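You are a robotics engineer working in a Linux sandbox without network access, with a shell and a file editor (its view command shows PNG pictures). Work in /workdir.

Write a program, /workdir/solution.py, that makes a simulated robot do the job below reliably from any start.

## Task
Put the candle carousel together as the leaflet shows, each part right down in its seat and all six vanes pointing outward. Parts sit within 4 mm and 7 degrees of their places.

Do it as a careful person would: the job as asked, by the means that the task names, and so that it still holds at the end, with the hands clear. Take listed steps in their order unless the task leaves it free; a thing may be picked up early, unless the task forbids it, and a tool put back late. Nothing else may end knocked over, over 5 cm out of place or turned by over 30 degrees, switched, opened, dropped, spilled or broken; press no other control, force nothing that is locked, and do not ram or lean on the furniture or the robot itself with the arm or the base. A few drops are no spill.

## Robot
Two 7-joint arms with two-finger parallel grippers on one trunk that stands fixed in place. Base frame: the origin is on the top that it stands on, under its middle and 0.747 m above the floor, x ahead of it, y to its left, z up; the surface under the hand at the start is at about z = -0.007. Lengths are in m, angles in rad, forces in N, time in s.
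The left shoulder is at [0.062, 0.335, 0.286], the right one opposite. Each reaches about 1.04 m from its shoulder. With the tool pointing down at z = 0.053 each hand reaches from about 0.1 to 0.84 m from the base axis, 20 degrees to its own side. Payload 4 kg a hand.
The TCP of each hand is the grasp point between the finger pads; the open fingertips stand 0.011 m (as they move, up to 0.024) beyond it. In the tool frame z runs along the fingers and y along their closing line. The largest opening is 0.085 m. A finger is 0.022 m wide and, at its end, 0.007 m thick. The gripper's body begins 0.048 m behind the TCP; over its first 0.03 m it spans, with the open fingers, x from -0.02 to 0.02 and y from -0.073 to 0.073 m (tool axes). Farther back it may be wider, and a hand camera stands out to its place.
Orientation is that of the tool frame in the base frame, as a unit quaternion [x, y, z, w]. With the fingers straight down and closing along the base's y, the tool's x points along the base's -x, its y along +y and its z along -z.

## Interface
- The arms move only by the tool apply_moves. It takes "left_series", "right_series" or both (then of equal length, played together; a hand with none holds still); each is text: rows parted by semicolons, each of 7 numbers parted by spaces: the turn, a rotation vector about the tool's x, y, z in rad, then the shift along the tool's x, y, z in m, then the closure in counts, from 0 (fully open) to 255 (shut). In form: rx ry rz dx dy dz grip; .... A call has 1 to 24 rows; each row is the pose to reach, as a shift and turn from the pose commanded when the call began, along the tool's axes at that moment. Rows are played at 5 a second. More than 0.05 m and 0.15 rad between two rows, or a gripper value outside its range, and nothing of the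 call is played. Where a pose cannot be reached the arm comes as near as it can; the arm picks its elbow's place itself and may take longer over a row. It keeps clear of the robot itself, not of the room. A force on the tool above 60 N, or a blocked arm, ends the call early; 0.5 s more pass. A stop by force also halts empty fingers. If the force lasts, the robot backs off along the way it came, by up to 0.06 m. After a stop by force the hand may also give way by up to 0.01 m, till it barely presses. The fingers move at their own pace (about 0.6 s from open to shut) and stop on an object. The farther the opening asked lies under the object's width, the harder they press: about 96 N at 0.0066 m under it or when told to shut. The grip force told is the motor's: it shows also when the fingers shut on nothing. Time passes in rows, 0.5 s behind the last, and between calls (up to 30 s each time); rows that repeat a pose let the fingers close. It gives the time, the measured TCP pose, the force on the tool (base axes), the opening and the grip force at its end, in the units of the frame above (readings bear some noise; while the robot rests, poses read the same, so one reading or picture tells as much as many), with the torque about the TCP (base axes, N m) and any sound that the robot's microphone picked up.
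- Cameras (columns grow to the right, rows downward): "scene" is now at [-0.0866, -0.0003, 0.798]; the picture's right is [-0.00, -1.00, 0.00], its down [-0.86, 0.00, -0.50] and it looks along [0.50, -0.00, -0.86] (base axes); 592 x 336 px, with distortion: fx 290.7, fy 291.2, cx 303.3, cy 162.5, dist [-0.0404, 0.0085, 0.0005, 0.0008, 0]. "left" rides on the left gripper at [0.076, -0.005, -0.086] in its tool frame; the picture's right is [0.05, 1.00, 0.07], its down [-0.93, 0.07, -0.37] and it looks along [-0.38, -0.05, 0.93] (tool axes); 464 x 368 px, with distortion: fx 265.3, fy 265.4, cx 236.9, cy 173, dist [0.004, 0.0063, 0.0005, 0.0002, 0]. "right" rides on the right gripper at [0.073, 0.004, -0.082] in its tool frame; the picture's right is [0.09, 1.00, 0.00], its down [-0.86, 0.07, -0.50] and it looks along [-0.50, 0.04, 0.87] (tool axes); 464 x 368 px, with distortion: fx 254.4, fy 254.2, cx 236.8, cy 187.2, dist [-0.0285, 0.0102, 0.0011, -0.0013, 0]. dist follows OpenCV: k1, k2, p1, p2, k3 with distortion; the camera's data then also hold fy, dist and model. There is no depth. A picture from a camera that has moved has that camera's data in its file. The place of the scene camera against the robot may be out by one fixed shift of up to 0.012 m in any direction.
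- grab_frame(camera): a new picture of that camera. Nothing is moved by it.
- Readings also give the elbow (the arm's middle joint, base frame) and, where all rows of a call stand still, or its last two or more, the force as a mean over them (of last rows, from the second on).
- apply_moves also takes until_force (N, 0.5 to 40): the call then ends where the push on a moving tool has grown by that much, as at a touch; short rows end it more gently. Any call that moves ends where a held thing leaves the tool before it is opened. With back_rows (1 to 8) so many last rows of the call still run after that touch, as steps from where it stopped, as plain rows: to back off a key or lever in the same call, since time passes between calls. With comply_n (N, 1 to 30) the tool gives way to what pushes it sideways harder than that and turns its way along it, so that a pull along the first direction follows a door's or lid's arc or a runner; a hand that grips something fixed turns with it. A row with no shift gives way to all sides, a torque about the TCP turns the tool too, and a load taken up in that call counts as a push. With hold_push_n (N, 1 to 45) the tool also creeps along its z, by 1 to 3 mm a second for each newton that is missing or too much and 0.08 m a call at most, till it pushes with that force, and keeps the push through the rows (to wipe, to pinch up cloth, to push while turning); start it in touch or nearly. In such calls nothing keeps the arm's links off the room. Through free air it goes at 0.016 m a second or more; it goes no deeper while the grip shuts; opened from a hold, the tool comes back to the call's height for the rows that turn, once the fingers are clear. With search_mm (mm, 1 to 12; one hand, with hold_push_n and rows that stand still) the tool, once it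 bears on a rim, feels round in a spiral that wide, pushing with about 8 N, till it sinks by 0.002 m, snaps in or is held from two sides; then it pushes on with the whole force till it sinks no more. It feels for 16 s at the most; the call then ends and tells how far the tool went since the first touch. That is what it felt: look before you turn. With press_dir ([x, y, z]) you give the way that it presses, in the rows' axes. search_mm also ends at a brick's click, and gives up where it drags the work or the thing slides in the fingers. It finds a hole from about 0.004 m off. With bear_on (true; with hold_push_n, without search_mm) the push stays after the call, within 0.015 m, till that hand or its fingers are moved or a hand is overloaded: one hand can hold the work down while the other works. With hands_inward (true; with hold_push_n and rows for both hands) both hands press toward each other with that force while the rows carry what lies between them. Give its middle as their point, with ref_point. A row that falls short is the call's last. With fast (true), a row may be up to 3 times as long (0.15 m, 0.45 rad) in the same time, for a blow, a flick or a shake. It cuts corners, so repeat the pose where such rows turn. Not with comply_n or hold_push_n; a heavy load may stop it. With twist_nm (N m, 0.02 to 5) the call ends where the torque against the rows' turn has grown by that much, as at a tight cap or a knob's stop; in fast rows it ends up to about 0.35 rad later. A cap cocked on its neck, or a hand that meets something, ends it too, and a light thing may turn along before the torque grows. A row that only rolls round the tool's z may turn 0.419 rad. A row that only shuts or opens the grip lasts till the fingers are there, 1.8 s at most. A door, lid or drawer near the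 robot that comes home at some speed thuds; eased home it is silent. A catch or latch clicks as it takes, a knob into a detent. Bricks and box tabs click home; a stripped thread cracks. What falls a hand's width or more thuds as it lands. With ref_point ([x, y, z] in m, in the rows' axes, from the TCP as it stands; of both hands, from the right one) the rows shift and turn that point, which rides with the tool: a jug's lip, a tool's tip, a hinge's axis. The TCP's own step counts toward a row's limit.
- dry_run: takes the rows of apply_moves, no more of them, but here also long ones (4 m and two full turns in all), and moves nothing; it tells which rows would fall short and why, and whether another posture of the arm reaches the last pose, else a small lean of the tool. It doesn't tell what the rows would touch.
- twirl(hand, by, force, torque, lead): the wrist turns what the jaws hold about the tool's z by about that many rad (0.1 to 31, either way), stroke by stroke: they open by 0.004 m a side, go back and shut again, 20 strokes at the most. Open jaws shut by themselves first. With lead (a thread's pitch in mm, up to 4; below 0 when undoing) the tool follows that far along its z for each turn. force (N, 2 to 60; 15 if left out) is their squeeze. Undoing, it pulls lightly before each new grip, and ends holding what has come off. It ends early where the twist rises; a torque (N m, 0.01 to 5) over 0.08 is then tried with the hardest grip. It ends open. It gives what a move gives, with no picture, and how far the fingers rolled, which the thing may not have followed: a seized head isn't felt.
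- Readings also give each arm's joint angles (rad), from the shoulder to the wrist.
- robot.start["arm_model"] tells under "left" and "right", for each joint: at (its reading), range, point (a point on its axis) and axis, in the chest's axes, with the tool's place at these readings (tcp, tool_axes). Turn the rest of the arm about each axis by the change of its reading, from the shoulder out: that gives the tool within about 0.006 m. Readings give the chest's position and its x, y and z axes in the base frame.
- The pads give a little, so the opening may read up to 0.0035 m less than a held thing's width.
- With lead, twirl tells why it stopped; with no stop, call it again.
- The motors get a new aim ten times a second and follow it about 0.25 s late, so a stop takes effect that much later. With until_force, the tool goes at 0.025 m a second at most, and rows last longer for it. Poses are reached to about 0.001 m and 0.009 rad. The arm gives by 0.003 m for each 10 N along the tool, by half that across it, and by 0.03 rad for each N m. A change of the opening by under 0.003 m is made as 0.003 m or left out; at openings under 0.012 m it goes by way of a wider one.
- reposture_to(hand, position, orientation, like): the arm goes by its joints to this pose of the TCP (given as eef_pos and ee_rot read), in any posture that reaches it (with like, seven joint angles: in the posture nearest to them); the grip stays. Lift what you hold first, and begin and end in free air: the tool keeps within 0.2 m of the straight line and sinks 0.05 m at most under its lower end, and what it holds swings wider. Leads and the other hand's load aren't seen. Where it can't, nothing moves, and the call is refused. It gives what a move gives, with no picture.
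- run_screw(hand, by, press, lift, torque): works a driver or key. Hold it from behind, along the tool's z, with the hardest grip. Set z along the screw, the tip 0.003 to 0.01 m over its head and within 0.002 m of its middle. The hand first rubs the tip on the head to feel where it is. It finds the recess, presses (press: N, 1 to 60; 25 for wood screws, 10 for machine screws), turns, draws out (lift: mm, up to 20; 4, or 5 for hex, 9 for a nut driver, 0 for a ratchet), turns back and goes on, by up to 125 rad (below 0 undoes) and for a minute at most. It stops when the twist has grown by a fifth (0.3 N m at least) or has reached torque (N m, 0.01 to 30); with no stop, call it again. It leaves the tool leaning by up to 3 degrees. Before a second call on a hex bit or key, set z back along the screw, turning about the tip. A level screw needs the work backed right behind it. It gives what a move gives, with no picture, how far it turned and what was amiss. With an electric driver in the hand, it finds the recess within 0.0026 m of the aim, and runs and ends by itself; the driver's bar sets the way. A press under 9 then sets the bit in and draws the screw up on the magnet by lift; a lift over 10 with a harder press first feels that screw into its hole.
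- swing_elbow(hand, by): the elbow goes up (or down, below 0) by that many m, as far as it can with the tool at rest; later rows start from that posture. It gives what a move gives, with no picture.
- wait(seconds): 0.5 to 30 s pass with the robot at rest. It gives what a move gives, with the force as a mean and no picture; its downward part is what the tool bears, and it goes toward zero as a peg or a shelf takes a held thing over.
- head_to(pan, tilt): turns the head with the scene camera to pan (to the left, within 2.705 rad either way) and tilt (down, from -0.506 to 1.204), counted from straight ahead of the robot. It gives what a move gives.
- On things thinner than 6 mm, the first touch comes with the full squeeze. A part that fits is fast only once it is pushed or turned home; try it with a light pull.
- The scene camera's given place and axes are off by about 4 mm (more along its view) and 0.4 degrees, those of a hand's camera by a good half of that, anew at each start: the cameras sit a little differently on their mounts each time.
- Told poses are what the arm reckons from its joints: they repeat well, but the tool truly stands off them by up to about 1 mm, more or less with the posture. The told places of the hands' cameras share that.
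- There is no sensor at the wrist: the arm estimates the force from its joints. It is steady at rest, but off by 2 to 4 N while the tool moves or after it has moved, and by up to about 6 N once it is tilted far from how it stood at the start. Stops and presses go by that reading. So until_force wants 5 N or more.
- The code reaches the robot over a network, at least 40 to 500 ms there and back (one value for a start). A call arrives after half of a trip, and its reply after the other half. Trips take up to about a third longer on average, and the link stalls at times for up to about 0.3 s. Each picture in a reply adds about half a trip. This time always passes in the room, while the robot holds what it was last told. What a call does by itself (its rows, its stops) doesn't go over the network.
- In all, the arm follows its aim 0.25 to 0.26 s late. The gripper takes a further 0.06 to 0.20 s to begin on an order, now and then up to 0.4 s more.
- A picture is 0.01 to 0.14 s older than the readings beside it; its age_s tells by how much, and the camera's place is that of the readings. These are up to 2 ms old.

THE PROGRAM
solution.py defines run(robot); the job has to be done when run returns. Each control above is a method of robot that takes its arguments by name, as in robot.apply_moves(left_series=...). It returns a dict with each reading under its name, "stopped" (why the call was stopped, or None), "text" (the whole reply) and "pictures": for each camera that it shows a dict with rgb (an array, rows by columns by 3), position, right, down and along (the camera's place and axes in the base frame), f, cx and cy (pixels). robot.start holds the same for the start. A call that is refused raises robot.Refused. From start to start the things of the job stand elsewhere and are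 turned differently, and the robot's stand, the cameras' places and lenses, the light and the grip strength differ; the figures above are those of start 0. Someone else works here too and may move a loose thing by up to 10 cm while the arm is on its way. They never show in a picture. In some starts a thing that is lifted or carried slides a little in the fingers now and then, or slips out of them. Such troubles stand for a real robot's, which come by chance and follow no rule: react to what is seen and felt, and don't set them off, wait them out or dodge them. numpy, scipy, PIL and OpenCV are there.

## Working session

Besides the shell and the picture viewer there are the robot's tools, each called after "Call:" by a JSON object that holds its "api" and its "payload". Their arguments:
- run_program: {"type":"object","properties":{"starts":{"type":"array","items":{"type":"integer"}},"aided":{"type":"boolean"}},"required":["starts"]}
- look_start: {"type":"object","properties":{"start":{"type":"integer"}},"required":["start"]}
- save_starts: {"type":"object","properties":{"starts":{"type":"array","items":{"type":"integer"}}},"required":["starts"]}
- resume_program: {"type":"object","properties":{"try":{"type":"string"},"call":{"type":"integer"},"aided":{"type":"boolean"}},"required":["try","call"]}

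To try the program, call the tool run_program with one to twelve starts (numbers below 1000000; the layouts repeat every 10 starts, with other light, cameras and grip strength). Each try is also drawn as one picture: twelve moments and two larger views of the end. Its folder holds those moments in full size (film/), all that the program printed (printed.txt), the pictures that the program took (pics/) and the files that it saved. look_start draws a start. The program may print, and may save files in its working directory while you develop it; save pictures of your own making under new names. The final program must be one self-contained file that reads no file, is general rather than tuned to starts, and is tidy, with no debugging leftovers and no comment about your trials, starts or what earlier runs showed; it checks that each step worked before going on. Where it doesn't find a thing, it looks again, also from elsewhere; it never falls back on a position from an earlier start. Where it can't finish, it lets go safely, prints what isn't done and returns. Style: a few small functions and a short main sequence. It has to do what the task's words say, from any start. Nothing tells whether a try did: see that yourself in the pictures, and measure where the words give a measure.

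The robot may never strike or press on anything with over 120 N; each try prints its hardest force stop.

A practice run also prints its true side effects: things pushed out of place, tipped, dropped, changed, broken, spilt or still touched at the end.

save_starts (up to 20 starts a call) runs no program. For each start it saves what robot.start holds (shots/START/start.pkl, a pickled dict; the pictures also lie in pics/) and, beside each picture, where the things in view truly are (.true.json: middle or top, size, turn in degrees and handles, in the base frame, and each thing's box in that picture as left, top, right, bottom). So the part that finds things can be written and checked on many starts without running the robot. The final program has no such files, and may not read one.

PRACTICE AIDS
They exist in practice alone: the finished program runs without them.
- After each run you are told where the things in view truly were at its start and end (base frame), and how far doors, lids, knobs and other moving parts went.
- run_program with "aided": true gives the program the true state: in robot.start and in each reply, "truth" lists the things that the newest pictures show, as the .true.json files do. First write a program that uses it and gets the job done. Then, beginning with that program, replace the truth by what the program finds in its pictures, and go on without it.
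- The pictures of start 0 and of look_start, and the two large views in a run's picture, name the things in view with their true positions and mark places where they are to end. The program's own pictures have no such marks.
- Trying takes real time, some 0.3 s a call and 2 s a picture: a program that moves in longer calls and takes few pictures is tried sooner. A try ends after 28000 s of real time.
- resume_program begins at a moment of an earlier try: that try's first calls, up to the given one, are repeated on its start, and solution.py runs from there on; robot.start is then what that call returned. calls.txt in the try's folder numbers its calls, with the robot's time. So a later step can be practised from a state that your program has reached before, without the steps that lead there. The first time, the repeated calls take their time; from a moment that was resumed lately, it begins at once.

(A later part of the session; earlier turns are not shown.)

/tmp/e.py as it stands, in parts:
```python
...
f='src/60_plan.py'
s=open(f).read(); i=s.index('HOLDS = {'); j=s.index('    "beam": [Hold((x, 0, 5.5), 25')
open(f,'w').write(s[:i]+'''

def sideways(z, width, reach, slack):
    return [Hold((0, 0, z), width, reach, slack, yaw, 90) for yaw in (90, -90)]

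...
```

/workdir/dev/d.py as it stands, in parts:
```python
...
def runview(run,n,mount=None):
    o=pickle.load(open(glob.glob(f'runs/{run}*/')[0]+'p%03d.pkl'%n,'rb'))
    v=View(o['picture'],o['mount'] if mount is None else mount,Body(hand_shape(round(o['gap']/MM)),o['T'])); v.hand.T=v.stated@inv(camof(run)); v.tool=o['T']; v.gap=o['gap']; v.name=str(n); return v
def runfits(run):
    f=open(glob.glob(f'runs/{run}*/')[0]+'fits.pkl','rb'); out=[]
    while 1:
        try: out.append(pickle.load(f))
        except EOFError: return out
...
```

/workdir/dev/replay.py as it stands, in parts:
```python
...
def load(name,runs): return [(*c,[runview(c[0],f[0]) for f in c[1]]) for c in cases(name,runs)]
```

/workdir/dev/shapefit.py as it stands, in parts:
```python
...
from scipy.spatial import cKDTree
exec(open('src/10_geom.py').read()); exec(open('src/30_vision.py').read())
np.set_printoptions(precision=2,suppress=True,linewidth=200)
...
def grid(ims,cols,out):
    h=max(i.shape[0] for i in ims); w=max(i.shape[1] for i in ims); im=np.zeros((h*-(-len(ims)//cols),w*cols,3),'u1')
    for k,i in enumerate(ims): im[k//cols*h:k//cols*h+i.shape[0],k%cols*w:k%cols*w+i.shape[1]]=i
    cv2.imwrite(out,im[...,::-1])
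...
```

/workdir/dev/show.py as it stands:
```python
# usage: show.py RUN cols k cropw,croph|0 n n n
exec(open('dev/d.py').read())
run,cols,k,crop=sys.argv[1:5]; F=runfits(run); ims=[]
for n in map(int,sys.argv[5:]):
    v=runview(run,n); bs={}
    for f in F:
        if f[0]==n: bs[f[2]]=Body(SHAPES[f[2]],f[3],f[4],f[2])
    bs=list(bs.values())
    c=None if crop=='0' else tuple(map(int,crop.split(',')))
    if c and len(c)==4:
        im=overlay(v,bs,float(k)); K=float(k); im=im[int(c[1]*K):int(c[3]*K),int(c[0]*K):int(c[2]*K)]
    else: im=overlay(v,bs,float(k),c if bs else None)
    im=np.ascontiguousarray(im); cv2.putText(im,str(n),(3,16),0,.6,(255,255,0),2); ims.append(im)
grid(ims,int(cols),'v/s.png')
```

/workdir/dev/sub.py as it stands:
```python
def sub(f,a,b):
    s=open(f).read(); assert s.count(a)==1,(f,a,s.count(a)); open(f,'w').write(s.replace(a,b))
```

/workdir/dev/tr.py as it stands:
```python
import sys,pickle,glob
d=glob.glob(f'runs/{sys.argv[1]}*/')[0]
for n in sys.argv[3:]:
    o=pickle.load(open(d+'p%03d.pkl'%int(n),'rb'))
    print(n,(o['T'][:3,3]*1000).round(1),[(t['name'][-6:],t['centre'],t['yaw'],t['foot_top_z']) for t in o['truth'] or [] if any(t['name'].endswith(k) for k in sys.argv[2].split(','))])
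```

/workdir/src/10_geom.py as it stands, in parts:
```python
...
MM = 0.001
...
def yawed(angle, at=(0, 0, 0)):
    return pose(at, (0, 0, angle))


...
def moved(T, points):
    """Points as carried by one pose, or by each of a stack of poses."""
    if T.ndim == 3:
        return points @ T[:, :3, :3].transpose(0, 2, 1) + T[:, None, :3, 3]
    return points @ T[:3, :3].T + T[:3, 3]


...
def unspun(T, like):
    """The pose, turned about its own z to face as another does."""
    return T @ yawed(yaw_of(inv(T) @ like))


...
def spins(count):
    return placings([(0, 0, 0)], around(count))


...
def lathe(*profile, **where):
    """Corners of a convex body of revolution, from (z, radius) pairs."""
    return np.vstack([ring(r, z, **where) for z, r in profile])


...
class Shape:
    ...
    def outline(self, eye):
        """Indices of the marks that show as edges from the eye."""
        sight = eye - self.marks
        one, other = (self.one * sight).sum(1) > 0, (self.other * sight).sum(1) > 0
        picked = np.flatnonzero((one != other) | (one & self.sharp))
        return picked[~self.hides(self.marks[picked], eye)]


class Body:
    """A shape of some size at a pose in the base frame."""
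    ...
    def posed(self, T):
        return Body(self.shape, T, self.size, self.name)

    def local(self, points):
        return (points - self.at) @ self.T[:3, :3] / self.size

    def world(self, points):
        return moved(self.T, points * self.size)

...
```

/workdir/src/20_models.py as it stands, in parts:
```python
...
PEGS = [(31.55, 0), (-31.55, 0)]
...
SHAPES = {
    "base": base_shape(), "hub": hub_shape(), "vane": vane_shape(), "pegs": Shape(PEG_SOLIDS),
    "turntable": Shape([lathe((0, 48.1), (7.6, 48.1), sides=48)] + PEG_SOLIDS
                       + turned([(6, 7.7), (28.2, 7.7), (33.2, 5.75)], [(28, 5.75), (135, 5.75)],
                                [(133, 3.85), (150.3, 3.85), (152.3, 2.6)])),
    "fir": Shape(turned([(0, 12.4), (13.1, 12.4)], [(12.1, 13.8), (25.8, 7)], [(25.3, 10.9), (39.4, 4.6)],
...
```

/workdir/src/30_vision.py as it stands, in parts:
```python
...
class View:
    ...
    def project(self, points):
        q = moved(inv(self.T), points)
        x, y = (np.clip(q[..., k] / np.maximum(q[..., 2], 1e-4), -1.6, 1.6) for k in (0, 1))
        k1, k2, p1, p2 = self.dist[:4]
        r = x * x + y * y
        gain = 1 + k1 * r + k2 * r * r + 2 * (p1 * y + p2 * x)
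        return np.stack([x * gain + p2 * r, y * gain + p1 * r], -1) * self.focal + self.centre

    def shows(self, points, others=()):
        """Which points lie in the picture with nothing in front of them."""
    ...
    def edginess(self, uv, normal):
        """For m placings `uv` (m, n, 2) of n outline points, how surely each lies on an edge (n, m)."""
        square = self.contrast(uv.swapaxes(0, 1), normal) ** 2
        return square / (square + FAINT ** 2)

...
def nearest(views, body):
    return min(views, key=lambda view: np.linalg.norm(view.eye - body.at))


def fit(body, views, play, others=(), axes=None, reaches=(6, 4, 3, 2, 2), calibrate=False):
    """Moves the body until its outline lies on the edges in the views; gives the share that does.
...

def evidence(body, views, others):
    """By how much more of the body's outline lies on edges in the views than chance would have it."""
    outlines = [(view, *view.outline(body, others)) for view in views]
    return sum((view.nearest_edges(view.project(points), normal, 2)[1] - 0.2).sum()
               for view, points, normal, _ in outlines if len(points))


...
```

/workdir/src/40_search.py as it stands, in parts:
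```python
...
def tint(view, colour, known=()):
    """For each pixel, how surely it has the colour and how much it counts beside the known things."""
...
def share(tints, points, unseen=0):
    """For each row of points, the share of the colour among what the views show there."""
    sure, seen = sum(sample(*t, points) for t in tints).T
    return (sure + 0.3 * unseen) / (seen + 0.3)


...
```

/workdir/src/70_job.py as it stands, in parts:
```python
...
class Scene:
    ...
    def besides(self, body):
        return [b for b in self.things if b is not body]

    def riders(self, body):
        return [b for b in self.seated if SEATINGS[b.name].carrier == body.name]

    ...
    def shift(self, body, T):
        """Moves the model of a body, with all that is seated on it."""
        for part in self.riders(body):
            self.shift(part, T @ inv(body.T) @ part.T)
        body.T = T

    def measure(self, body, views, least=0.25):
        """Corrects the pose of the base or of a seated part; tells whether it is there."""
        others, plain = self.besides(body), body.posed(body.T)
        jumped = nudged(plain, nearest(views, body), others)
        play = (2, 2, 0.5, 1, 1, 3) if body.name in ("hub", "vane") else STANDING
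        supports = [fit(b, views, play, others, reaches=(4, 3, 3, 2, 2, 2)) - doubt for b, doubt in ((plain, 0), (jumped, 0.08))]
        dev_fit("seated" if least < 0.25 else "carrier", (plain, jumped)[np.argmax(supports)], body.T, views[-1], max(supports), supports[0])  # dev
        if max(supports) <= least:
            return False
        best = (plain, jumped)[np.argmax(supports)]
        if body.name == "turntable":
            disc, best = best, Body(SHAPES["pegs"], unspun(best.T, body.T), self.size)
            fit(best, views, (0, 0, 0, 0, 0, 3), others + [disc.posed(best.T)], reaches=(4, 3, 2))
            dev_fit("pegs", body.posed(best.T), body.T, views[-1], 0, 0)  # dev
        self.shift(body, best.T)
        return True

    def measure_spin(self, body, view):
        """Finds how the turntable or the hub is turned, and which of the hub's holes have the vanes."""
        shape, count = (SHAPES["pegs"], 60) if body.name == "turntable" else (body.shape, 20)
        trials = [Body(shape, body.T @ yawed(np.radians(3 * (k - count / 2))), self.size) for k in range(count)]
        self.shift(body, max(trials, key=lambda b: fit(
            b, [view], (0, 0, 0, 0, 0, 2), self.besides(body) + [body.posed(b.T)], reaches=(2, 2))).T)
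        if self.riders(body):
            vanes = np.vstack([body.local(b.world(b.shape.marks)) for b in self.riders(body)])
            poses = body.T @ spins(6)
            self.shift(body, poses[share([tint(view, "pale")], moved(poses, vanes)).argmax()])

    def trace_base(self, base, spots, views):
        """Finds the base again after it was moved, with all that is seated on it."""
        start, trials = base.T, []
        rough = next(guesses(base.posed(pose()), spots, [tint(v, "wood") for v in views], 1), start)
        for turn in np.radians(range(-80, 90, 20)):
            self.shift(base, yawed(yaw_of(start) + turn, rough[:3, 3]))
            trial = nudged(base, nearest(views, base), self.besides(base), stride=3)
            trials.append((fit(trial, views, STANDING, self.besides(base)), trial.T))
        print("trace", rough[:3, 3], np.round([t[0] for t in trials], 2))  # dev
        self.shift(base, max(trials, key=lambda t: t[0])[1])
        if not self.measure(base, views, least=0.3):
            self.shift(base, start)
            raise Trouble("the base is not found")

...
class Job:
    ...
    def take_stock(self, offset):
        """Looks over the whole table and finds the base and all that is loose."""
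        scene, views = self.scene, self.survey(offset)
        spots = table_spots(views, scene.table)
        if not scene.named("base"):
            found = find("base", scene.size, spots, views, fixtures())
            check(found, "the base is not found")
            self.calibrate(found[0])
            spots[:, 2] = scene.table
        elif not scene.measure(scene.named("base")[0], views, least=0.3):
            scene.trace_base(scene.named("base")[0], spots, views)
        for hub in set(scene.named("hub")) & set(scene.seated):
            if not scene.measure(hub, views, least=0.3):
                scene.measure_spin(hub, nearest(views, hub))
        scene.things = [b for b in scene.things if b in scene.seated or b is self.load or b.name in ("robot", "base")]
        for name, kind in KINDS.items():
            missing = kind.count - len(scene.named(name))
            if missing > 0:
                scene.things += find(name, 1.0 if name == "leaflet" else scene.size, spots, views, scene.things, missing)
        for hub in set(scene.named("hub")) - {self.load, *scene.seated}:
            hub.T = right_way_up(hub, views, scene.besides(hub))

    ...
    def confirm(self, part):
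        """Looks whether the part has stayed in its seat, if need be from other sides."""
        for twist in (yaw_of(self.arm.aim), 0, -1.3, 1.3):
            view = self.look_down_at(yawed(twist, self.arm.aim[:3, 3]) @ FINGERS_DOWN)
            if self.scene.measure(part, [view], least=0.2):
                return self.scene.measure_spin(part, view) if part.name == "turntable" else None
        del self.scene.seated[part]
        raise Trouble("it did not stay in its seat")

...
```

```bash
cd /workdir && grep -E '^  p[0-9]+ (pegs|carrier turntable|seated turn|gripped fir|approach fir)|^==' runs/025_start133/printed.txt | sed -E 's/ +/ /g' | head -42; python dev/tr.py 025_start133 turntable 18 19 22 23 24 25 26 27 28 29
```

```text
== turntable 0.0
 p18 seated turntable q 0.57 0.57 [ 0.6 -0.3 0.8] [-0. 0. -2.1]
 p18 pegs turntable q 0.00 0.00 [ 0.6 -0.3 0.8] [ 0. 0. -1.1]
== fir 187.1
 p19 approach fir q 0.20 0.56 [ 0.2 -0.2 -0.1] [-0. -0. 0.2]
 p20 approach fir q 0.19 0.65 [0.2 0.4 0. ] [-0. -0. 0.1]
 p21 gripped fir q 0.00 0.00 [ 0.6 0. -0.1] [-0. 0.2 -0. ]
 p22 carrier turntable q 0.63 0.63 [-0.6 0.4 0.3] [-0. 0. 1.7]
 p22 pegs turntable q 0.00 0.00 [-0.6 0.4 0.3] [-0. -0. 0.7]
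 p23 carrier turntable q 0.60 0.60 [-0.2 0.6 -0.8] [-0. 0. 1.]
 p23 pegs turntable q 0.00 0.00 [-0.2 0.6 -0.8] [-0. -0. 0.1]
 p24 carrier turntable q 0.60 0.60 [-0.1 0. -0.4] [-0. 0. -1.]
 p24 pegs turntable q 0.00 0.00 [-0.1 0. -0.4] [ 0. 0. -0.6]
 p25 carrier turntable q 0.58 0.58 [ 0.1 -0.5 0. ] [-0. 0. 0.9]
 p25 pegs turntable q 0.00 0.00 [ 0.1 -0.5 0. ] [-0. -0. 0.2]
 p26 carrier turntable q 0.56 0.56 [-0. -0. -0.1] [-0. 0. 0.6]
 p26 pegs turntable q 0.00 0.00 [-0. -0. -0.1] [-0. -0. 0.1]
 p27 carrier turntable q 0.57 0.57 [-0. 0.1 0.1] [-0. 0. -0.2]
 p27 pegs turntable q 0.00 0.00 [-0. 0.1 0.1] [ 0. 0. -0.1]
 p28 carrier turntable q 0.58 0.58 [ 0.2 -0. 0.2] [-0. 0. -0.3]
 p28 pegs turntable q 0.00 0.00 [ 0.2 -0. 0.2] [ 0. 0. -0.2]
== fir 352.2
 p36 approach fir q 0.24 0.60 [ 0.1 0.3 -0.1] [-0. -0. 0.]
 p37 approach fir q 0.26 0.71 [ 0.6 1. -0.1] [-0. 0. -0.4]
 p38 gripped fir q 0.00 0.00 [-0.4 0. -0. ] [ 0. -0.1 -0.1]
 p39 carrier turntable q 0.66 0.66 [-0. -0.4 0.9] [-0. 0. 0.1]
 p39 pegs turntable q 0.00 0.00 [-0. -0.4 0.9] [-0. -0. -0.]
 p40 carrier turntable q 0.76 0.76 [ 0.5 0.3 -1.1] [-0. 0. -0.7]
 p40 pegs turntable q 0.00 0.00 [ 0.5 0.3 -1.1] [ 0. 0. -0.7]
 p41 carrier turntable q 0.79 0.79 [-0.1 0.1 -0.3] [-0. 0. -0.4]
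 p41 pegs turntable q 0.00 0.00 [-0.1 0.1 -0.3] [ 0. 0. -0.3]
 p42 carrier turntable q 0.76 0.76 [ 0. -0.1 0.1] [-0. 0. -0.5]
 p42 pegs turntable q 0.00 0.00 [ 0. -0.1 0.1] [ 0. 0. -0.6]
 p43 carrier turntable q 0.79 0.79 [-0.2 0.1 0. ] [-0. 0. 0.]
 p43 pegs turntable q 0.00 0.00 [-0.2 0.1 0. ] [-0. -0. 0.]
 p44 carrier turntable q 0.75 0.75 [0.3 0. 0.1] [-0. 0. -0.1]
 p44 pegs turntable q 0.00 0.00 [0.3 0. 0.1] [ 0. 0. -0.1]
 p45 carrier turntable q 0.77 0.77 [-0. -0. 0.1] [-0. 0. 0.3]
 p45 pegs turntable q 0.00 0.00 [-0. -0. 0.1] [-0. -0. 0.3]
== fir 553.7
 p53 approach fir q 0.21 0.57 [ 0.4 -0.1 -0. ] [-0. -0. -0.]
 p54 approach fir q 0.19 0.67 [-0.1 0.8 0.1] [ 0. -0. -0.4]
18 [381.7 -87.3 246.8] [('ntable', [0.383, -0.081, 0.097], -3.0, [0.019, 0.175])]
19 [236.4 187.4 235.9] [('ntable', [0.383, -0.081, 0.097], -3.0, [0.019, 0.175])]
22 [376.7 -47.5 242.3] [('ntable', [0.383, -0.081, 0.097], -3.0, [0.019, 0.175])]
23 [376.3 -47.5  97.3] [('ntable', [0.383, -0.081, 0.097], -3.0, [0.019, 0.175])]
24 [375.9 -47.   72.1] [('ntable', [0.383, -0.081, 0.097], -3.0, [0.019, 0.175])]
25 [375.2 -47.2  94.3] [('ntable', [0.383, -0.081, 0.097], -4.0, [0.019, 0.175])]
26 [376.1 -47.4  71.8] [('ntable', [0.383, -0.081, 0.097], -4.0, [0.019, 0.175])]
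27 [376.2 -48.2  94.9] [('ntable', [0.383, -0.081, 0.097], -5.0, [0.019, 0.175])]
28 [375.9 -47.4  71.8] [('ntable', [0.383, -0.081, 0.097], -5.0, [0.019, 0.175])]
29 [ 413.7 -414.7  374.4] [('ntable', [0.383, -0.081, 0.097], -6.0, [0.019, 0.175])]
```

```bash
cd /workdir && export OMP_NUM_THREADS=1 OPENBLAS_NUM_THREADS=1; python dev/tr.py 025_start133 fir 20 21 22 24 26 38 41; python dev/show.py 025_start133 3 2 110,60,350,300 18 21 23 24 40 41
```

```text
20 [236.1 187.7 104.2] [('oy fir', [0.237, 0.193, 0.028], 108.0, [-0.002, 0.059])]
21 [236.5 187.9  26.7] [('oy fir', [0.237, 0.193, 0.029], 108.0, [-0.002, 0.059])]
22 [376.7 -47.5 242.3] [('oy fir', [0.38, -0.05, 0.244], -41.0, [0.211, 0.276])]
24 [375.9 -47.   72.1] [('oy fir', [0.38, -0.049, 0.074], -40.0, [0.043, 0.105])]
26 [376.1 -47.4  71.8] [('oy fir', [0.379, -0.05, 0.073], -40.0, [0.043, 0.104])]
38 [238.6 196.7  26. ] [('oy fir', [0.237, 0.192, 0.029], 108.0, [-0.002, 0.059])]
41 [378.7 -44.4  71.5] [('oy fir', [0.38, -0.049, 0.074], 138.0, [0.044, 0.105])]
```

View /workdir/v/s.png

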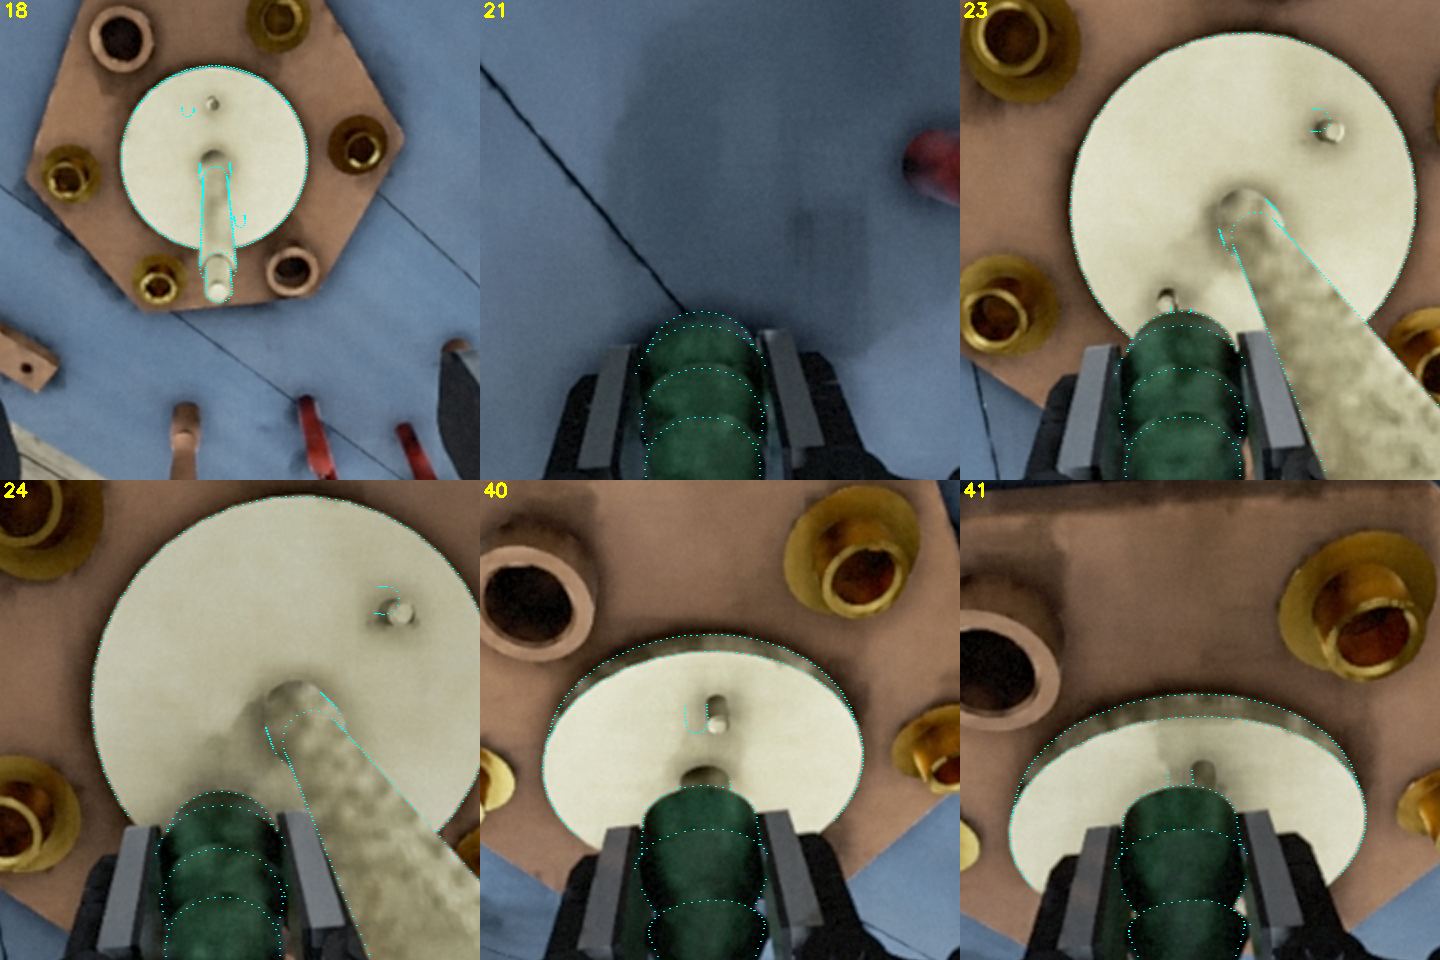

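```bash
cd /workdir && export OMP_NUM_THREADS=1 OPENBLAS_NUM_THREADS=1; cat > dev/pegs.py <<'E'
exec(open('dev/d.py').read())
def cases():
    if os.path.exists('/tmp/pegs.pkl'): return pickle.load(open('/tmp/pegs.pkl','rb'))
    out=[]
    for d in sorted(sum([glob.glob(f'runs/{p}*/') for p in ('011','013','016','017','023','025')],[])):
        run=d[5:-1]
        if not os.path.exists(d+'fits.pkl') or run in ('025_start135',): continue
        F=runfits(run); fir=None; c=0
        for n,what,name,T,size,before in F:
            if what=='seated' and name=='fir': fir=T; c=0
            if name!='turntable' or what not in('seated','carrier'): continue
            o=pickle.load(open(d+'p%03d.pkl'%n,'rb')); t=[t for t in o['truth'] or [] if t['name']=='turntable']
            if not t or np.linalg.norm(t[0]['centre'][:2]-T[:2,3])>.004: continue
            c+=1
            if c>5 and not (run.endswith('133') and n in (39,40,41)): continue
            held=[(f[2],f[3]) for f in F if f[0]==n and f[1]=='in hand']
            out.append(dict(run=run,n=n,what=what,T=T,size=size,yaw=np.radians(t[0]['yaw']+90),held=held,fir=fir))
    pickle.dump(out,open('/tmp/pegs.pkl','wb')); return out
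def setup(c):
    v=runview(c['run'],c['n']); v.held=[Body(SHAPES[n],T,c['size'],n) for n,T in c['held']]
    b=Body(SHAPES['turntable'],yawed(c['yaw'],c['T'][:3,3]),c['size'],'turntable')
    return v,b,[Body(SHAPES['fir'],c['fir'],c['size'],'fir')] if c['fir'] is not None else []
E
cat > /tmp/a.py <<'E'
exec(open('dev/pegs.py').read())
C=cases(); print(len(C),len({c['run'] for c in C}))
ims=[]
for c in C[::3]:
    v,b,o=setup(c)
    for x,_ in PEGS:
        p=b.world(np.array([[x,0,12]])*MM)
        if v.shows(b.world(np.array([[x,0,18]])*MM),o+[b])[0]:
            u=v.project(p)[0]; r=0.014*255/np.linalg.norm(p-v.eye); k=48/r
            im=cv2.warpAffine(v.rgb,np.float32([[k,0,48-k*u[0]],[0,k,48-k*u[1]]]),(96,96),flags=cv2.INTER_CUBIC)
            for z in (7.6,17.2):
                q=(v.project(b.world(np.array([[x,0,z]])*MM))[0]-u)*k+48; cv2.circle(im,tuple(np.int32(q.round()).tolist()),1,(255,0,0) if z>10 else (0,0,255),-1)
            ims.append(im)
print(len(ims)); grid(ims[:105],15,'v/s.png')
E
python /tmp/a.py
```

```text
241 43
70
```

View /workdir/v/s.png

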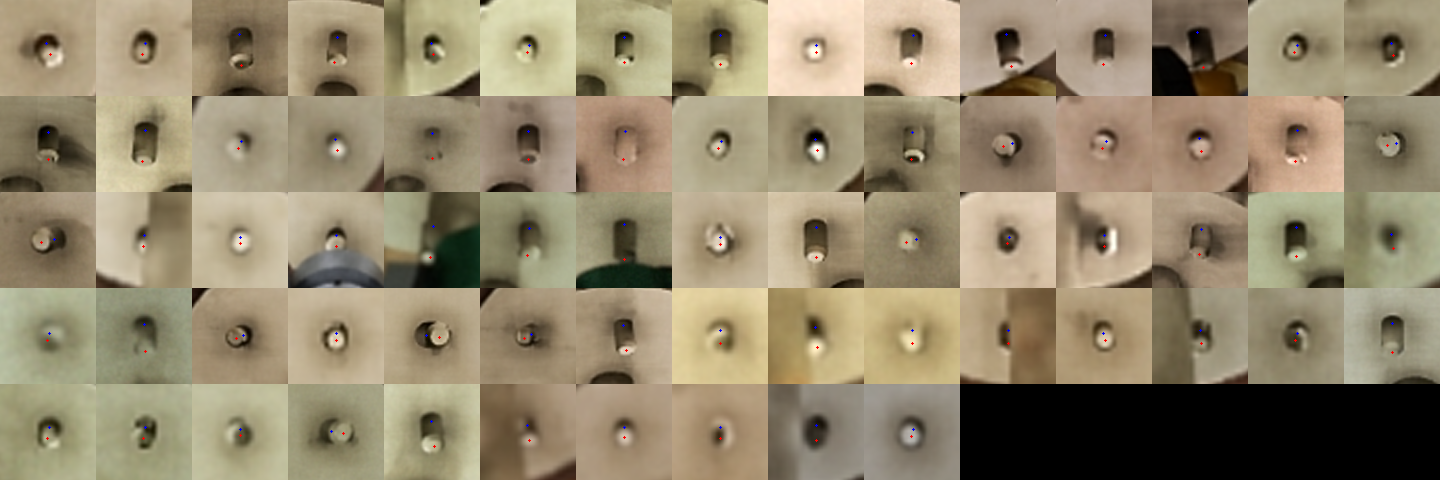

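```bash
cd /workdir && export OMP_NUM_THREADS=1 OPENBLAS_NUM_THREADS=1; cat > /tmp/a.py <<'E'
exec(open('dev/pegs.py').read())
C=cases(); out=[]
A=np.arange(-90,90)
def both(*a,**k): return np.vstack([lathe(*a,x=x,sides=12) for x,_ in PEGS])*MM
G=dict(top=both((17.4,0.6),(17.4,1.5)),wall=both((8,3.1),(10.5,3.1),(13,3.1)),halo=both((7.8,4)),out=both((7.8,7.5)))
for c in C[int(sys.argv[1])::2]:
    v,b,o=setup(c); L=np.log(np.float32(v.rgb).mean(2)+20); r=dict(c=c,edge=[],cnt=[],**{k:[] for k in G})
    for a in A:
        t=b.posed(b.T@yawed(np.radians(a))); p=Body(SHAPES['pegs'],t.T,t.size)
        pts,nr,_=v.outline(p,o+[t]); r['cnt'].append(len(pts)); r['edge'].append(v.edginess(v.project(pts)[None],nr).sum() if len(pts) else 0)
        P=t.world(np.vstack(list(G.values()))); s=v.shows(P,o+[t]); l=cv2.remap(L,np.float32(v.project(P))[None],None,cv2.INTER_LINEAR)[0]; i=0
        for k,g in G.items(): r[k].append(((l*s)[i:i+len(g)].reshape(2,-1).sum(1),s[i:i+len(g)].reshape(2,-1).sum(1))); i+=len(g)
    out.append(r)
pickle.dump(out,open(f'/tmp/prof{sys.argv[1]}.pkl','wb'))
E
time (python /tmp/a.py 0 & python /tmp/a.py 1; wait)
```

```text
real	0m44.371s
user	1m26.447s
sys	0m0.758s
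```

```bash
cd /workdir && cat > /tmp/b.py <<'E'
import pickle,numpy as np
R=sum([pickle.load(open(f'/tmp/prof{k}.pkl','rb')) for k in (0,1)],[]); A=np.arange(-90,90)
def feats(r):
    S={k:np.array(r[k]) for k in ('top','wall','halo','out')}
    ref=S['out'][:,0]/np.maximum(S['out'][:,1],1); ok=S['out'][:,1]>2
    F={k:((S[k][:,0]-ref*S[k][:,1])*ok).sum(1)/12 for k in ('top','wall','halo')}
    F['e']=np.array(r['edge'])/20; F['en']=np.array(r['edge'])/(np.array(r['cnt'])+8); F['vis']=(S['top'][90,1]>20).sum()
    return F
F=[feats(r) for r in R]
for nm,f in dict(e=lambda F:F['e'],en=lambda F:F['en'],wall=lambda F:-F['wall'],halo=lambda F:-F['halo'],wh=lambda F:-F['wall']-F['halo'],
   wt=lambda F:-F['wall']+.3*F['top'],wht=lambda F:-F['wall']-F['halo']+.3*F['top'],wht2=lambda F:-F['wall']-F['halo']+.6*F['top'],
   ewt=lambda F:-F['wall']+.3*F['top']+.5*F['e'],ewht=lambda F:-F['wall']-F['halo']+.3*F['top']+F['e'],ew=lambda F:-F['wall']+.5*F['e'],ew2=lambda F:-F['wall']+F['e']).items():
  s=''
  for w in (90,15):
    m=abs(A)<=w; E=np.array([A[m][f(x)[m].argmax()] for x in F if x['vis']]); s+=f' | w{w} n{len(E)} >2:{(abs(E)>2).sum()} >4:{(abs(E)>4).sum()} rms {E[abs(E)<5].std():.2f}'
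  print(nm.ljust(5),s)
print([(r['c']['run'],r['c']['n']) for r,x in zip(R,F) if not x['vis'] and r['c']['what']=='seated'], sum(not x['vis'] for x in F))
E
python /tmp/b.py
```

```text
e      | w90 n154 >2:12 >4:6 rms 1.16 | w15 n154 >2:7 >4:1 rms 1.15
en     | w90 n154 >2:7 >4:1 rms 1.14 | w15 n154 >2:6 >4:0 rms 1.14
wall   | w90 n154 >2:24 >4:18 rms 1.47 | w15 n154 >2:13 >4:6 rms 1.48
halo   | w90 n154 >2:146 >4:53 rms 3.58 | w15 n154 >2:145 >4:50 rms 3.55
wh     | w90 n154 >2:44 >4:22 rms 1.88 | w15 n154 >2:36 >4:11 rms 1.89
wt     | w90 n154 >2:30 >4:21 rms 1.48 | w15 n154 >2:23 >4:14 rms 1.46
wht    | w90 n154 >2:42 >4:21 rms 1.79 | w15 n154 >2:39 >4:14 rms 1.86
wht2   | w90 n154 >2:43 >4:24 rms 1.74 | w15 n154 >2:41 >4:22 rms 1.74
ewt    | w90 n154 >2:14 >4:10 rms 1.15 | w15 n154 >2:9 >4:5 rms 1.16
ewht   | w90 n154 >2:10 >4:7 rms 1.05 | w15 n154 >2:7 >4:3 rms 1.08
ew     | w90 n154 >2:14 >4:12 rms 1.12 | w15 n154 >2:4 >4:1 rms 1.14
ew2    | w90 n154 >2:10 >4:9 rms 0.97 | w15 n154 >2:2 >4:1 rms 0.96
[] 87
```

```bash
cd /workdir; cat > /tmp/b.py <<'E'
import pickle,numpy as np
R=sum([pickle.load(open(f'/tmp/prof{k}.pkl','rb')) for k in (0,1)],[]); A=np.arange(-90,90)
for r in R: r['e']=np.array(r['edge']); r['n']=np.array(r['cnt']); r['vis']=(np.array(r['top'])[90,1]>20).any()
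print('peak at truth',np.percentile([(r['e']/(r['n']+8))[87:94].max() for r in R if r['vis']],[0,2,5,10,25,50]).round(2))
print('false peak',np.percentile([(r['e']/(r['n']+8))[(abs(A)>5)&(abs(A)<20)].max() for r in R],[50,75,90,95,98,100]).round(2))
for k in (8,16):
 for c in (.1,.2,.3):
  for lam in (.002,.005):
    s=f'k{k} c{c} lam{lam}'
    for off in (0,8,-8):
        m=abs(A-off)<=15; E=np.array([A[m][((r['e']-c*r['n'])/(r['n']+k)-lam*abs(A-off))[m].argmax()] for r in R]); V=np.array([r['vis'] for r in R])
        s+=f' | off{off} vis>2:{(abs(E[V])>2).sum()} >4:{(abs(E[V])>4).sum()}'+(f' hid>2:{(abs(E[~V])>2).sum()} >4:{(abs(E[~V])>4).sum()}' if not off else '')
    S=[r for r in R if r['c']['what']=='seated']; E=np.array([A[((r['e']-c*r['n'])/(r['n']+k)).argmax()] for r in S])
    print(s,'| full',len(S),(abs(E)>2).sum(),(abs(E)>4).sum())
print([(r['c']['run'][9:],A[(r['e']/(r['n']+8)).argmax()].item(),(r['e']/(r['n']+8))[87:94].max().round(2).item(),(r['e']/(r['n']+8))[abs(A)>14].max().round(2).item()) for r in S])
E
python /tmp/b.py
```

```text
peak at truth [0.22 0.26 0.28 0.34 0.41 0.48]
false peak [0.23 0.28 0.32 0.34 0.37 0.46]
k8 c0.1 lam0.002 | off0 vis>2:4 >4:0 hid>2:14 >4:14 | off8 vis>2:6 >4:1 | off-8 vis>2:5 >4:0 | full 43 6 0
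k8 c0.1 lam0.005 | off0 vis>2:3 >4:0 hid>2:10 >4:10 | off8 vis>2:7 >4:1 | off-8 vis>2:5 >4:1 | full 43 6 0
k8 c0.2 lam0.002 | off0 vis>2:4 >4:0 hid>2:11 >4:11 | off8 vis>2:5 >4:0 | off-8 vis>2:5 >4:0 | full 43 6 0
k8 c0.2 lam0.005 | off0 vis>2:3 >4:0 hid>2:10 >4:10 | off8 vis>2:7 >4:1 | off-8 vis>2:5 >4:1 | full 43 6 0
k8 c0.3 lam0.002 | off0 vis>2:4 >4:0 hid>2:9 >4:9 | off8 vis>2:5 >4:0 | off-8 vis>2:6 >4:1 | full 43 6 0
k8 c0.3 lam0.005 | off0 vis>2:3 >4:0 hid>2:8 >4:8 | off8 vis>2:6 >4:1 | off-8 vis>2:5 >4:1 | full 43 6 0
k16 c0.1 lam0.002 | off0 vis>2:4 >4:0 hid>2:11 >4:11 | off8 vis>2:6 >4:1 | off-8 vis>2:5 >4:0 | full 43 6 0
k16 c0.1 lam0.005 | off0 vis>2:3 >4:0 hid>2:8 >4:8 | off8 vis>2:6 >4:1 | off-8 vis>2:4 >4:0 | full 43 6 0
k16 c0.2 lam0.002 | off0 vis>2:4 >4:0 hid>2:10 >4:10 | off8 vis>2:6 >4:1 | off-8 vis>2:5 >4:0 | full 43 6 0
k16 c0.2 lam0.005 | off0 vis>2:3 >4:0 hid>2:5 >4:5 | off8 vis>2:6 >4:1 | off-8 vis>2:5 >4:1 | full 43 6 0
k16 c0.3 lam0.002 | off0 vis>2:4 >4:0 hid>2:8 >4:8 | off8 vis>2:5 >4:0 | off-8 vis>2:6 >4:1 | full 43 6 0
k16 c0.3 lam0.005 | off0 vis>2:3 >4:0 hid>2:5 >4:5 | off8 vis>2:6 >4:1 | off-8 vis>2:5 >4:1 | full 43 6 0
[('47', 0, 0.6, 0.08), ('51', 2, 0.59, 0.23), ('53', 3, 0.48, 0.24), ('55', 1, 0.43, 0.2), ('58', -3, 0.49, 0.2), ('1025', -1, 0.46, 0.13), ('55', 1, 0.41, 0.19), ('56', 0, 0.65, 0.19), ('54', 0, 0.43, 0.2), ('64', 1, 0.58, 0.23), ('100', -1, 0.48, 0.1), ('102', 1, 0.37, 0.19), ('104', 0, 0.34, 0.17), ('106', 0, 0.69, 0.17), ('108', 2, 0.3, 0.18), ('114', 3, 0.41, 0.22), ('103', 2, 0.61, 0.24), ('115', 0, 0.41, 0.18), ('121', 2, 0.62, 0.19), ('130', -1, 0.62, 0.23), ('133', -2, 0.58, 0.11), ('139', -1, 0.68, 0.2), ('49', -2, 0.63, 0.17), ('50', -2, 0.48, 0.18), ('52', 0, 0.3, 0.19), ('54', 2, 0.36, 0.2), ('56', 0, 0.6, 0.21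), ('1005', -1, 0.65, 0.19), ('54', -1, 0.47, 0.19), ('58', -3, 0.43, 0.2), ('55', -3, 0.4, 0.22), ('74', 0, 0.41, 0.2), ('101', 1, 0.26, 0.2), ('103', 2, 0.5, 0.29), ('105', -2, 0.53, 0.21), ('107', 1, 0.44, 0.09), ('109', 0, 0.42, 0.18), ('115', -3, 0.35, 0.18), ('114', 0, 0.42, 0.2), ('120', -1, 0.55, 0.17), ('122', 1, 0.73, 0.22), ('131', -1, 0.38, 0.23), ('137', -1, 0.41, 0.18)]
```

```bash
cd /workdir && cat > /tmp/b.py <<'E'
import pickle,numpy as np
R=sum([pickle.load(open(f'/tmp/prof{k}.pkl','rb')) for k in (0,1)],[]); A=np.arange(-90,90)
for r in R: r['e']=np.array(r['edge']); r['n']=np.array(r['cnt']); r['v']=(np.array(r['top'])[:,1]>20).any(1); r['h']=(np.array(r['halo'])[:,1]>4).any(1)
print(np.percentile([r['n'][90] for r in R if r['v'][90]],[0,2,5,10,25,50]),np.percentile([r['n'][90] for r in R if not r['v'][90]],[50,75,90,95,100]))
for nm,g in dict(top=lambda r,i:r['v'][i],c12=lambda r,i:r['n'][i]>=12,c16=lambda r,i:r['n'][i]>=16,c20=lambda r,i:r['n'][i]>=20).items():
  for lam in (.003,.005):
    s=f'{nm} lam{lam}'
    for off in (0,2,-2,8,-8,50):
        E=np.array([A[(r['e']/(r['n']+8)-lam*np.minimum(abs(A-off),20)).argmax()] for r in R if g(r,90+off)])
        s+=f' | {off}: n{len(E)} {(abs(E)>2).sum()} {(abs(E)>4).sum()}'
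    print(s)
E
python /tmp/b.py
```

```text
[17. 18. 18. 18. 20. 26.] [13. 14. 18. 20. 23.]
top lam0.003 | 0: n154 4 0 | 2: n156 4 0 | -2: n155 5 0 | 8: n164 6 1 | -8: n159 5 0 | 50: n225 28 22
top lam0.005 | 0: n154 3 0 | 2: n156 3 0 | -2: n155 3 0 | 8: n164 7 1 | -8: n159 4 0 | 50: n225 28 22
c12 lam0.003 | 0: n210 4 0 | 2: n213 4 0 | -2: n209 5 0 | 8: n210 7 2 | -8: n204 6 1 | 50: n235 27 21
c12 lam0.005 | 0: n210 3 0 | 2: n213 3 0 | -2: n209 3 0 | 8: n210 9 3 | -8: n204 5 1 | 50: n235 27 21
c16 lam0.003 | 0: n171 4 0 | 2: n170 4 0 | -2: n171 5 0 | 8: n182 6 1 | -8: n176 5 0 | 50: n227 27 21
c16 lam0.005 | 0: n171 3 0 | 2: n170 3 0 | -2: n171 3 0 | 8: n182 8 2 | -8: n176 4 0 | 50: n227 27 21
c20 lam0.003 | 0: n138 3 0 | 2: n136 3 0 | -2: n136 4 0 | 8: n138 5 1 | -8: n137 5 0 | 50: n212 20 14
c20 lam0.005 | 0: n138 3 0 | 2: n136 3 0 | -2: n136 3 0 | 8: n138 6 1 | -8: n137 4 0 | 50: n212 20 14
```

```bash
cd /workdir && export OMP_NUM_THREADS=1 OPENBLAS_NUM_THREADS=1; cat > /tmp/e.py <<'E'
exec(open('dev/sub.py').read())
sub('src/30_vision.py','''def evidence(body, views, others):''','''def spun(body, view, others):
    """The pose of the turntable or the hub, turned to where the view shows its pegs or its holes."""
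    shape = SHAPES["pegs"] if body.name == "turntable" else body.shape

    def edges(turn):
        trial = body.posed(body.T @ yawed(turn))
        points, normal, _ = view.outline(Body(shape, trial.T, body.size), others + [trial])
        return view.edginess(view.project(points)[None], normal) if len(points) else np.zeros(0)

    def score(turn):
        found = edges(turn)
        return found.sum() / (len(found) + 8) - min(0.23 * abs(turn), 0.08)

    return body.T @ yawed(max(np.radians(range(-90, 90)), key=score) if len(edges(0)) > 15 else 0)


def evidence(body, views, others):''')
f='src/70_job.py'
sub(f,'''            disc, best = best, Body(SHAPES["pegs"], unspun(best.T, body.T), self.size)
            fit(best, views, (0, 0, 0, 0, 0, 3), others + [disc.posed(best.T)], reaches=(4, 3, 2))
''','''            best.T = spun(body.posed(unspun(best.T, body.T)), nearest(views, body), others)
''')
s=open(f).read(); i=s.index('    def measure_spin('); j=s.index('    def trace_base(')
open(f,'w').write(s[:i]+'''    def trace_hub(self, hub, view):
        """Finds how the hub has turned, and which of its holes have the vanes."""
        self.shift(hub, spun(hub, view, self.besides(hub)))
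        if self.riders(hub):
            vanes = np.vstack([hub.local(b.world(b.shape.marks)) for b in self.riders(hub)])
            poses = hub.T @ spins(6)
            self.shift(hub, poses[share([tint(view, "pale")], moved(poses, vanes)).argmax()])

'''+s[j:])
sub(f,'scene.measure_spin(hub,','scene.trace_hub(hub,')
sub(f,'return self.scene.measure_spin(part, view) if part.name == "turntable" else None','return')
E
python /tmp/e.py; bash dev/L.sh 025_start135 1020 1188 130 | grep -v ' mv ' | grep -vE '^found (v|r|b|h|c|p|l)' | head -50
```

```text
== fir 1019.9
 p152 carrier base q 0.57 0.57 [0.3 0. 0. ] [-0. 0. 0.]
found fir [40. 66. -9.][0.64 0.3 ]0
found snowman [130. 77. -10.][0.72 0.46]0
 plan [16.6]
 p153 approach fir q 0.14 0.49 [ 0.7 -0.2 0. ] [-0. 0. 0.2]
 p154 approach fir q 0.16 0.44 [ 0.5 -0.3 0.1] [-0. 0. 0.]
 gap 0.0269 0.0271 Hold(point=(0, 0, 12), width=26.5, reach=6, slack=8, yaw=0, roll=0)
 p155 gripped fir q 0.00 0.00 [-0.1 -0.1 -0.1] [-0. -0. 0.1]
 p156 in hand load q 0.31 0.44 SLIDE [8.6 7. 0. ]
 p156 carrier base q 0.66 0.66 [-0.6 0. 0.3] [-0. 0. -0.]
 p156 carrier turntable q 0.58 0.58 [-0.1 0.1 0.3] [-0. 0. 3.9]
 p156 pegs turntable q 0.00 0.00 [-0.1 0.1 0.3] [-0. -0. 3.3]
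 p157 in hand load q 0.44 0.52 SLIDE [ 6.2 -1.2 -1. ]
 p157 carrier turntable q 0.77 0.77 [-0.3 -0.4 -0.2] [-0. -0. 0.4]
 p157 pegs turntable q 0.00 0.00 [-0.3 -0.4 -0.2] [-0. -0. 0.4]
 p158 in hand load q 0.31 0.44 SLIDE [-0.4 -1.2 -0.8]
 p158 carrier turntable q 0.72 0.72 [-0.3 0.2 0.1] [-0. -0. -0.3]
 p158 pegs turntable q 0.00 0.00 [-0.3 0.2 0.1] [ 0. 0. -0.1]
 p159 in hand load q 0.36 0.36
 p159 carrier turntable q 0.61 0.61 [ 0.1 -0.9 0. ] [-0. -0. 1.7]
 p159 pegs turntable q 0.00 0.00 [ 0.1 -0.9 0. ] [-0. -0. 0.8]
 PUSH fir 0 [ 0.2 0.9 12.5]
 PUSH fir 1 [ 0.3 0.1 11.6]
 PUSH fir 2 [ 0.1 -0.8 11.8]
 PUSH fir 3 [ 0.8 2.1 10.8]
 PUSH fir 4 [-1.4 -2.2 10.9]
 PUSH fir 5 [-0.7 -0.2 10.3]
 PUSH fir 1 [0.9 0.1 8.9]
 PUSH fir 2 [-1. -1.3 8.8]
 PUSH fir 3 [1. 2.6 5.6]
 PUSH fir 1 [0.1 1.4 4.3]
 PUSH fir 2 [-0.1 -1.4 0.9]
 p160 seated fir q 0.21 0.21 [ 0.6 1.6 -0.2] [-0. -0. 0.1]
```

```bash
cd /workdir && export OMP_NUM_THREADS=1 OPENBLAS_NUM_THREADS=1; python - <<'E'
import pickle
for n in (28,40,153,155,159,160):
    o=pickle.load(open('runs/025_start135/p%03d.pkl'%n,'rb')); print(n,[(t['centre'],t['tilt'],t['yaw']) for t in o['truth'] if t['name']=='toy fir'])
E
grep '^found fir' runs/025_start135/printed.txt | cut -c1-110; python dev/show.py 025_start135 3 1 0 153 154 155 158 159 160
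```

```text
28 [([0.02, 0.057, 0.003], 98, 107.0)]
40 [([0.02, 0.057, 0.003], 98, 107.0)]
153 [([0.02, 0.057, 0.003], 98, 107.0)]
155 [([0.022, 0.058, 0.003], 98, 110.0)]
159 [([0.333, -0.151, 0.039], 128, 145.0)]
160 [([0.334, -0.155, 0.031], 98, 158.0)]
found fir [60. 77. -9.][0.74 0.38]0
found fir [40. 66. -9.][0.65 0.27]0
found fir [49. 68.  7.][0.7  0.36]100
found fir [49. 68.  7.][0.61 0.4 ]100
found fir [48. 68.  7.][0.59 0.51]100
found fir [39. 64. -9.][0.66 0.27]0
found fir [41. 65. -9.][0.64 0.29]0
found fir [49. 68.  7.][0.69 0.33]100
found fir [50. 68.  7.][0.59 0.32]100
found fir [49. 68.  7.][0.49 0.5 ]100
found fir [50. 69.  7.][0.67 0.29]100
found fir [40. 66. -9.][0.64 0.3 ]0
```

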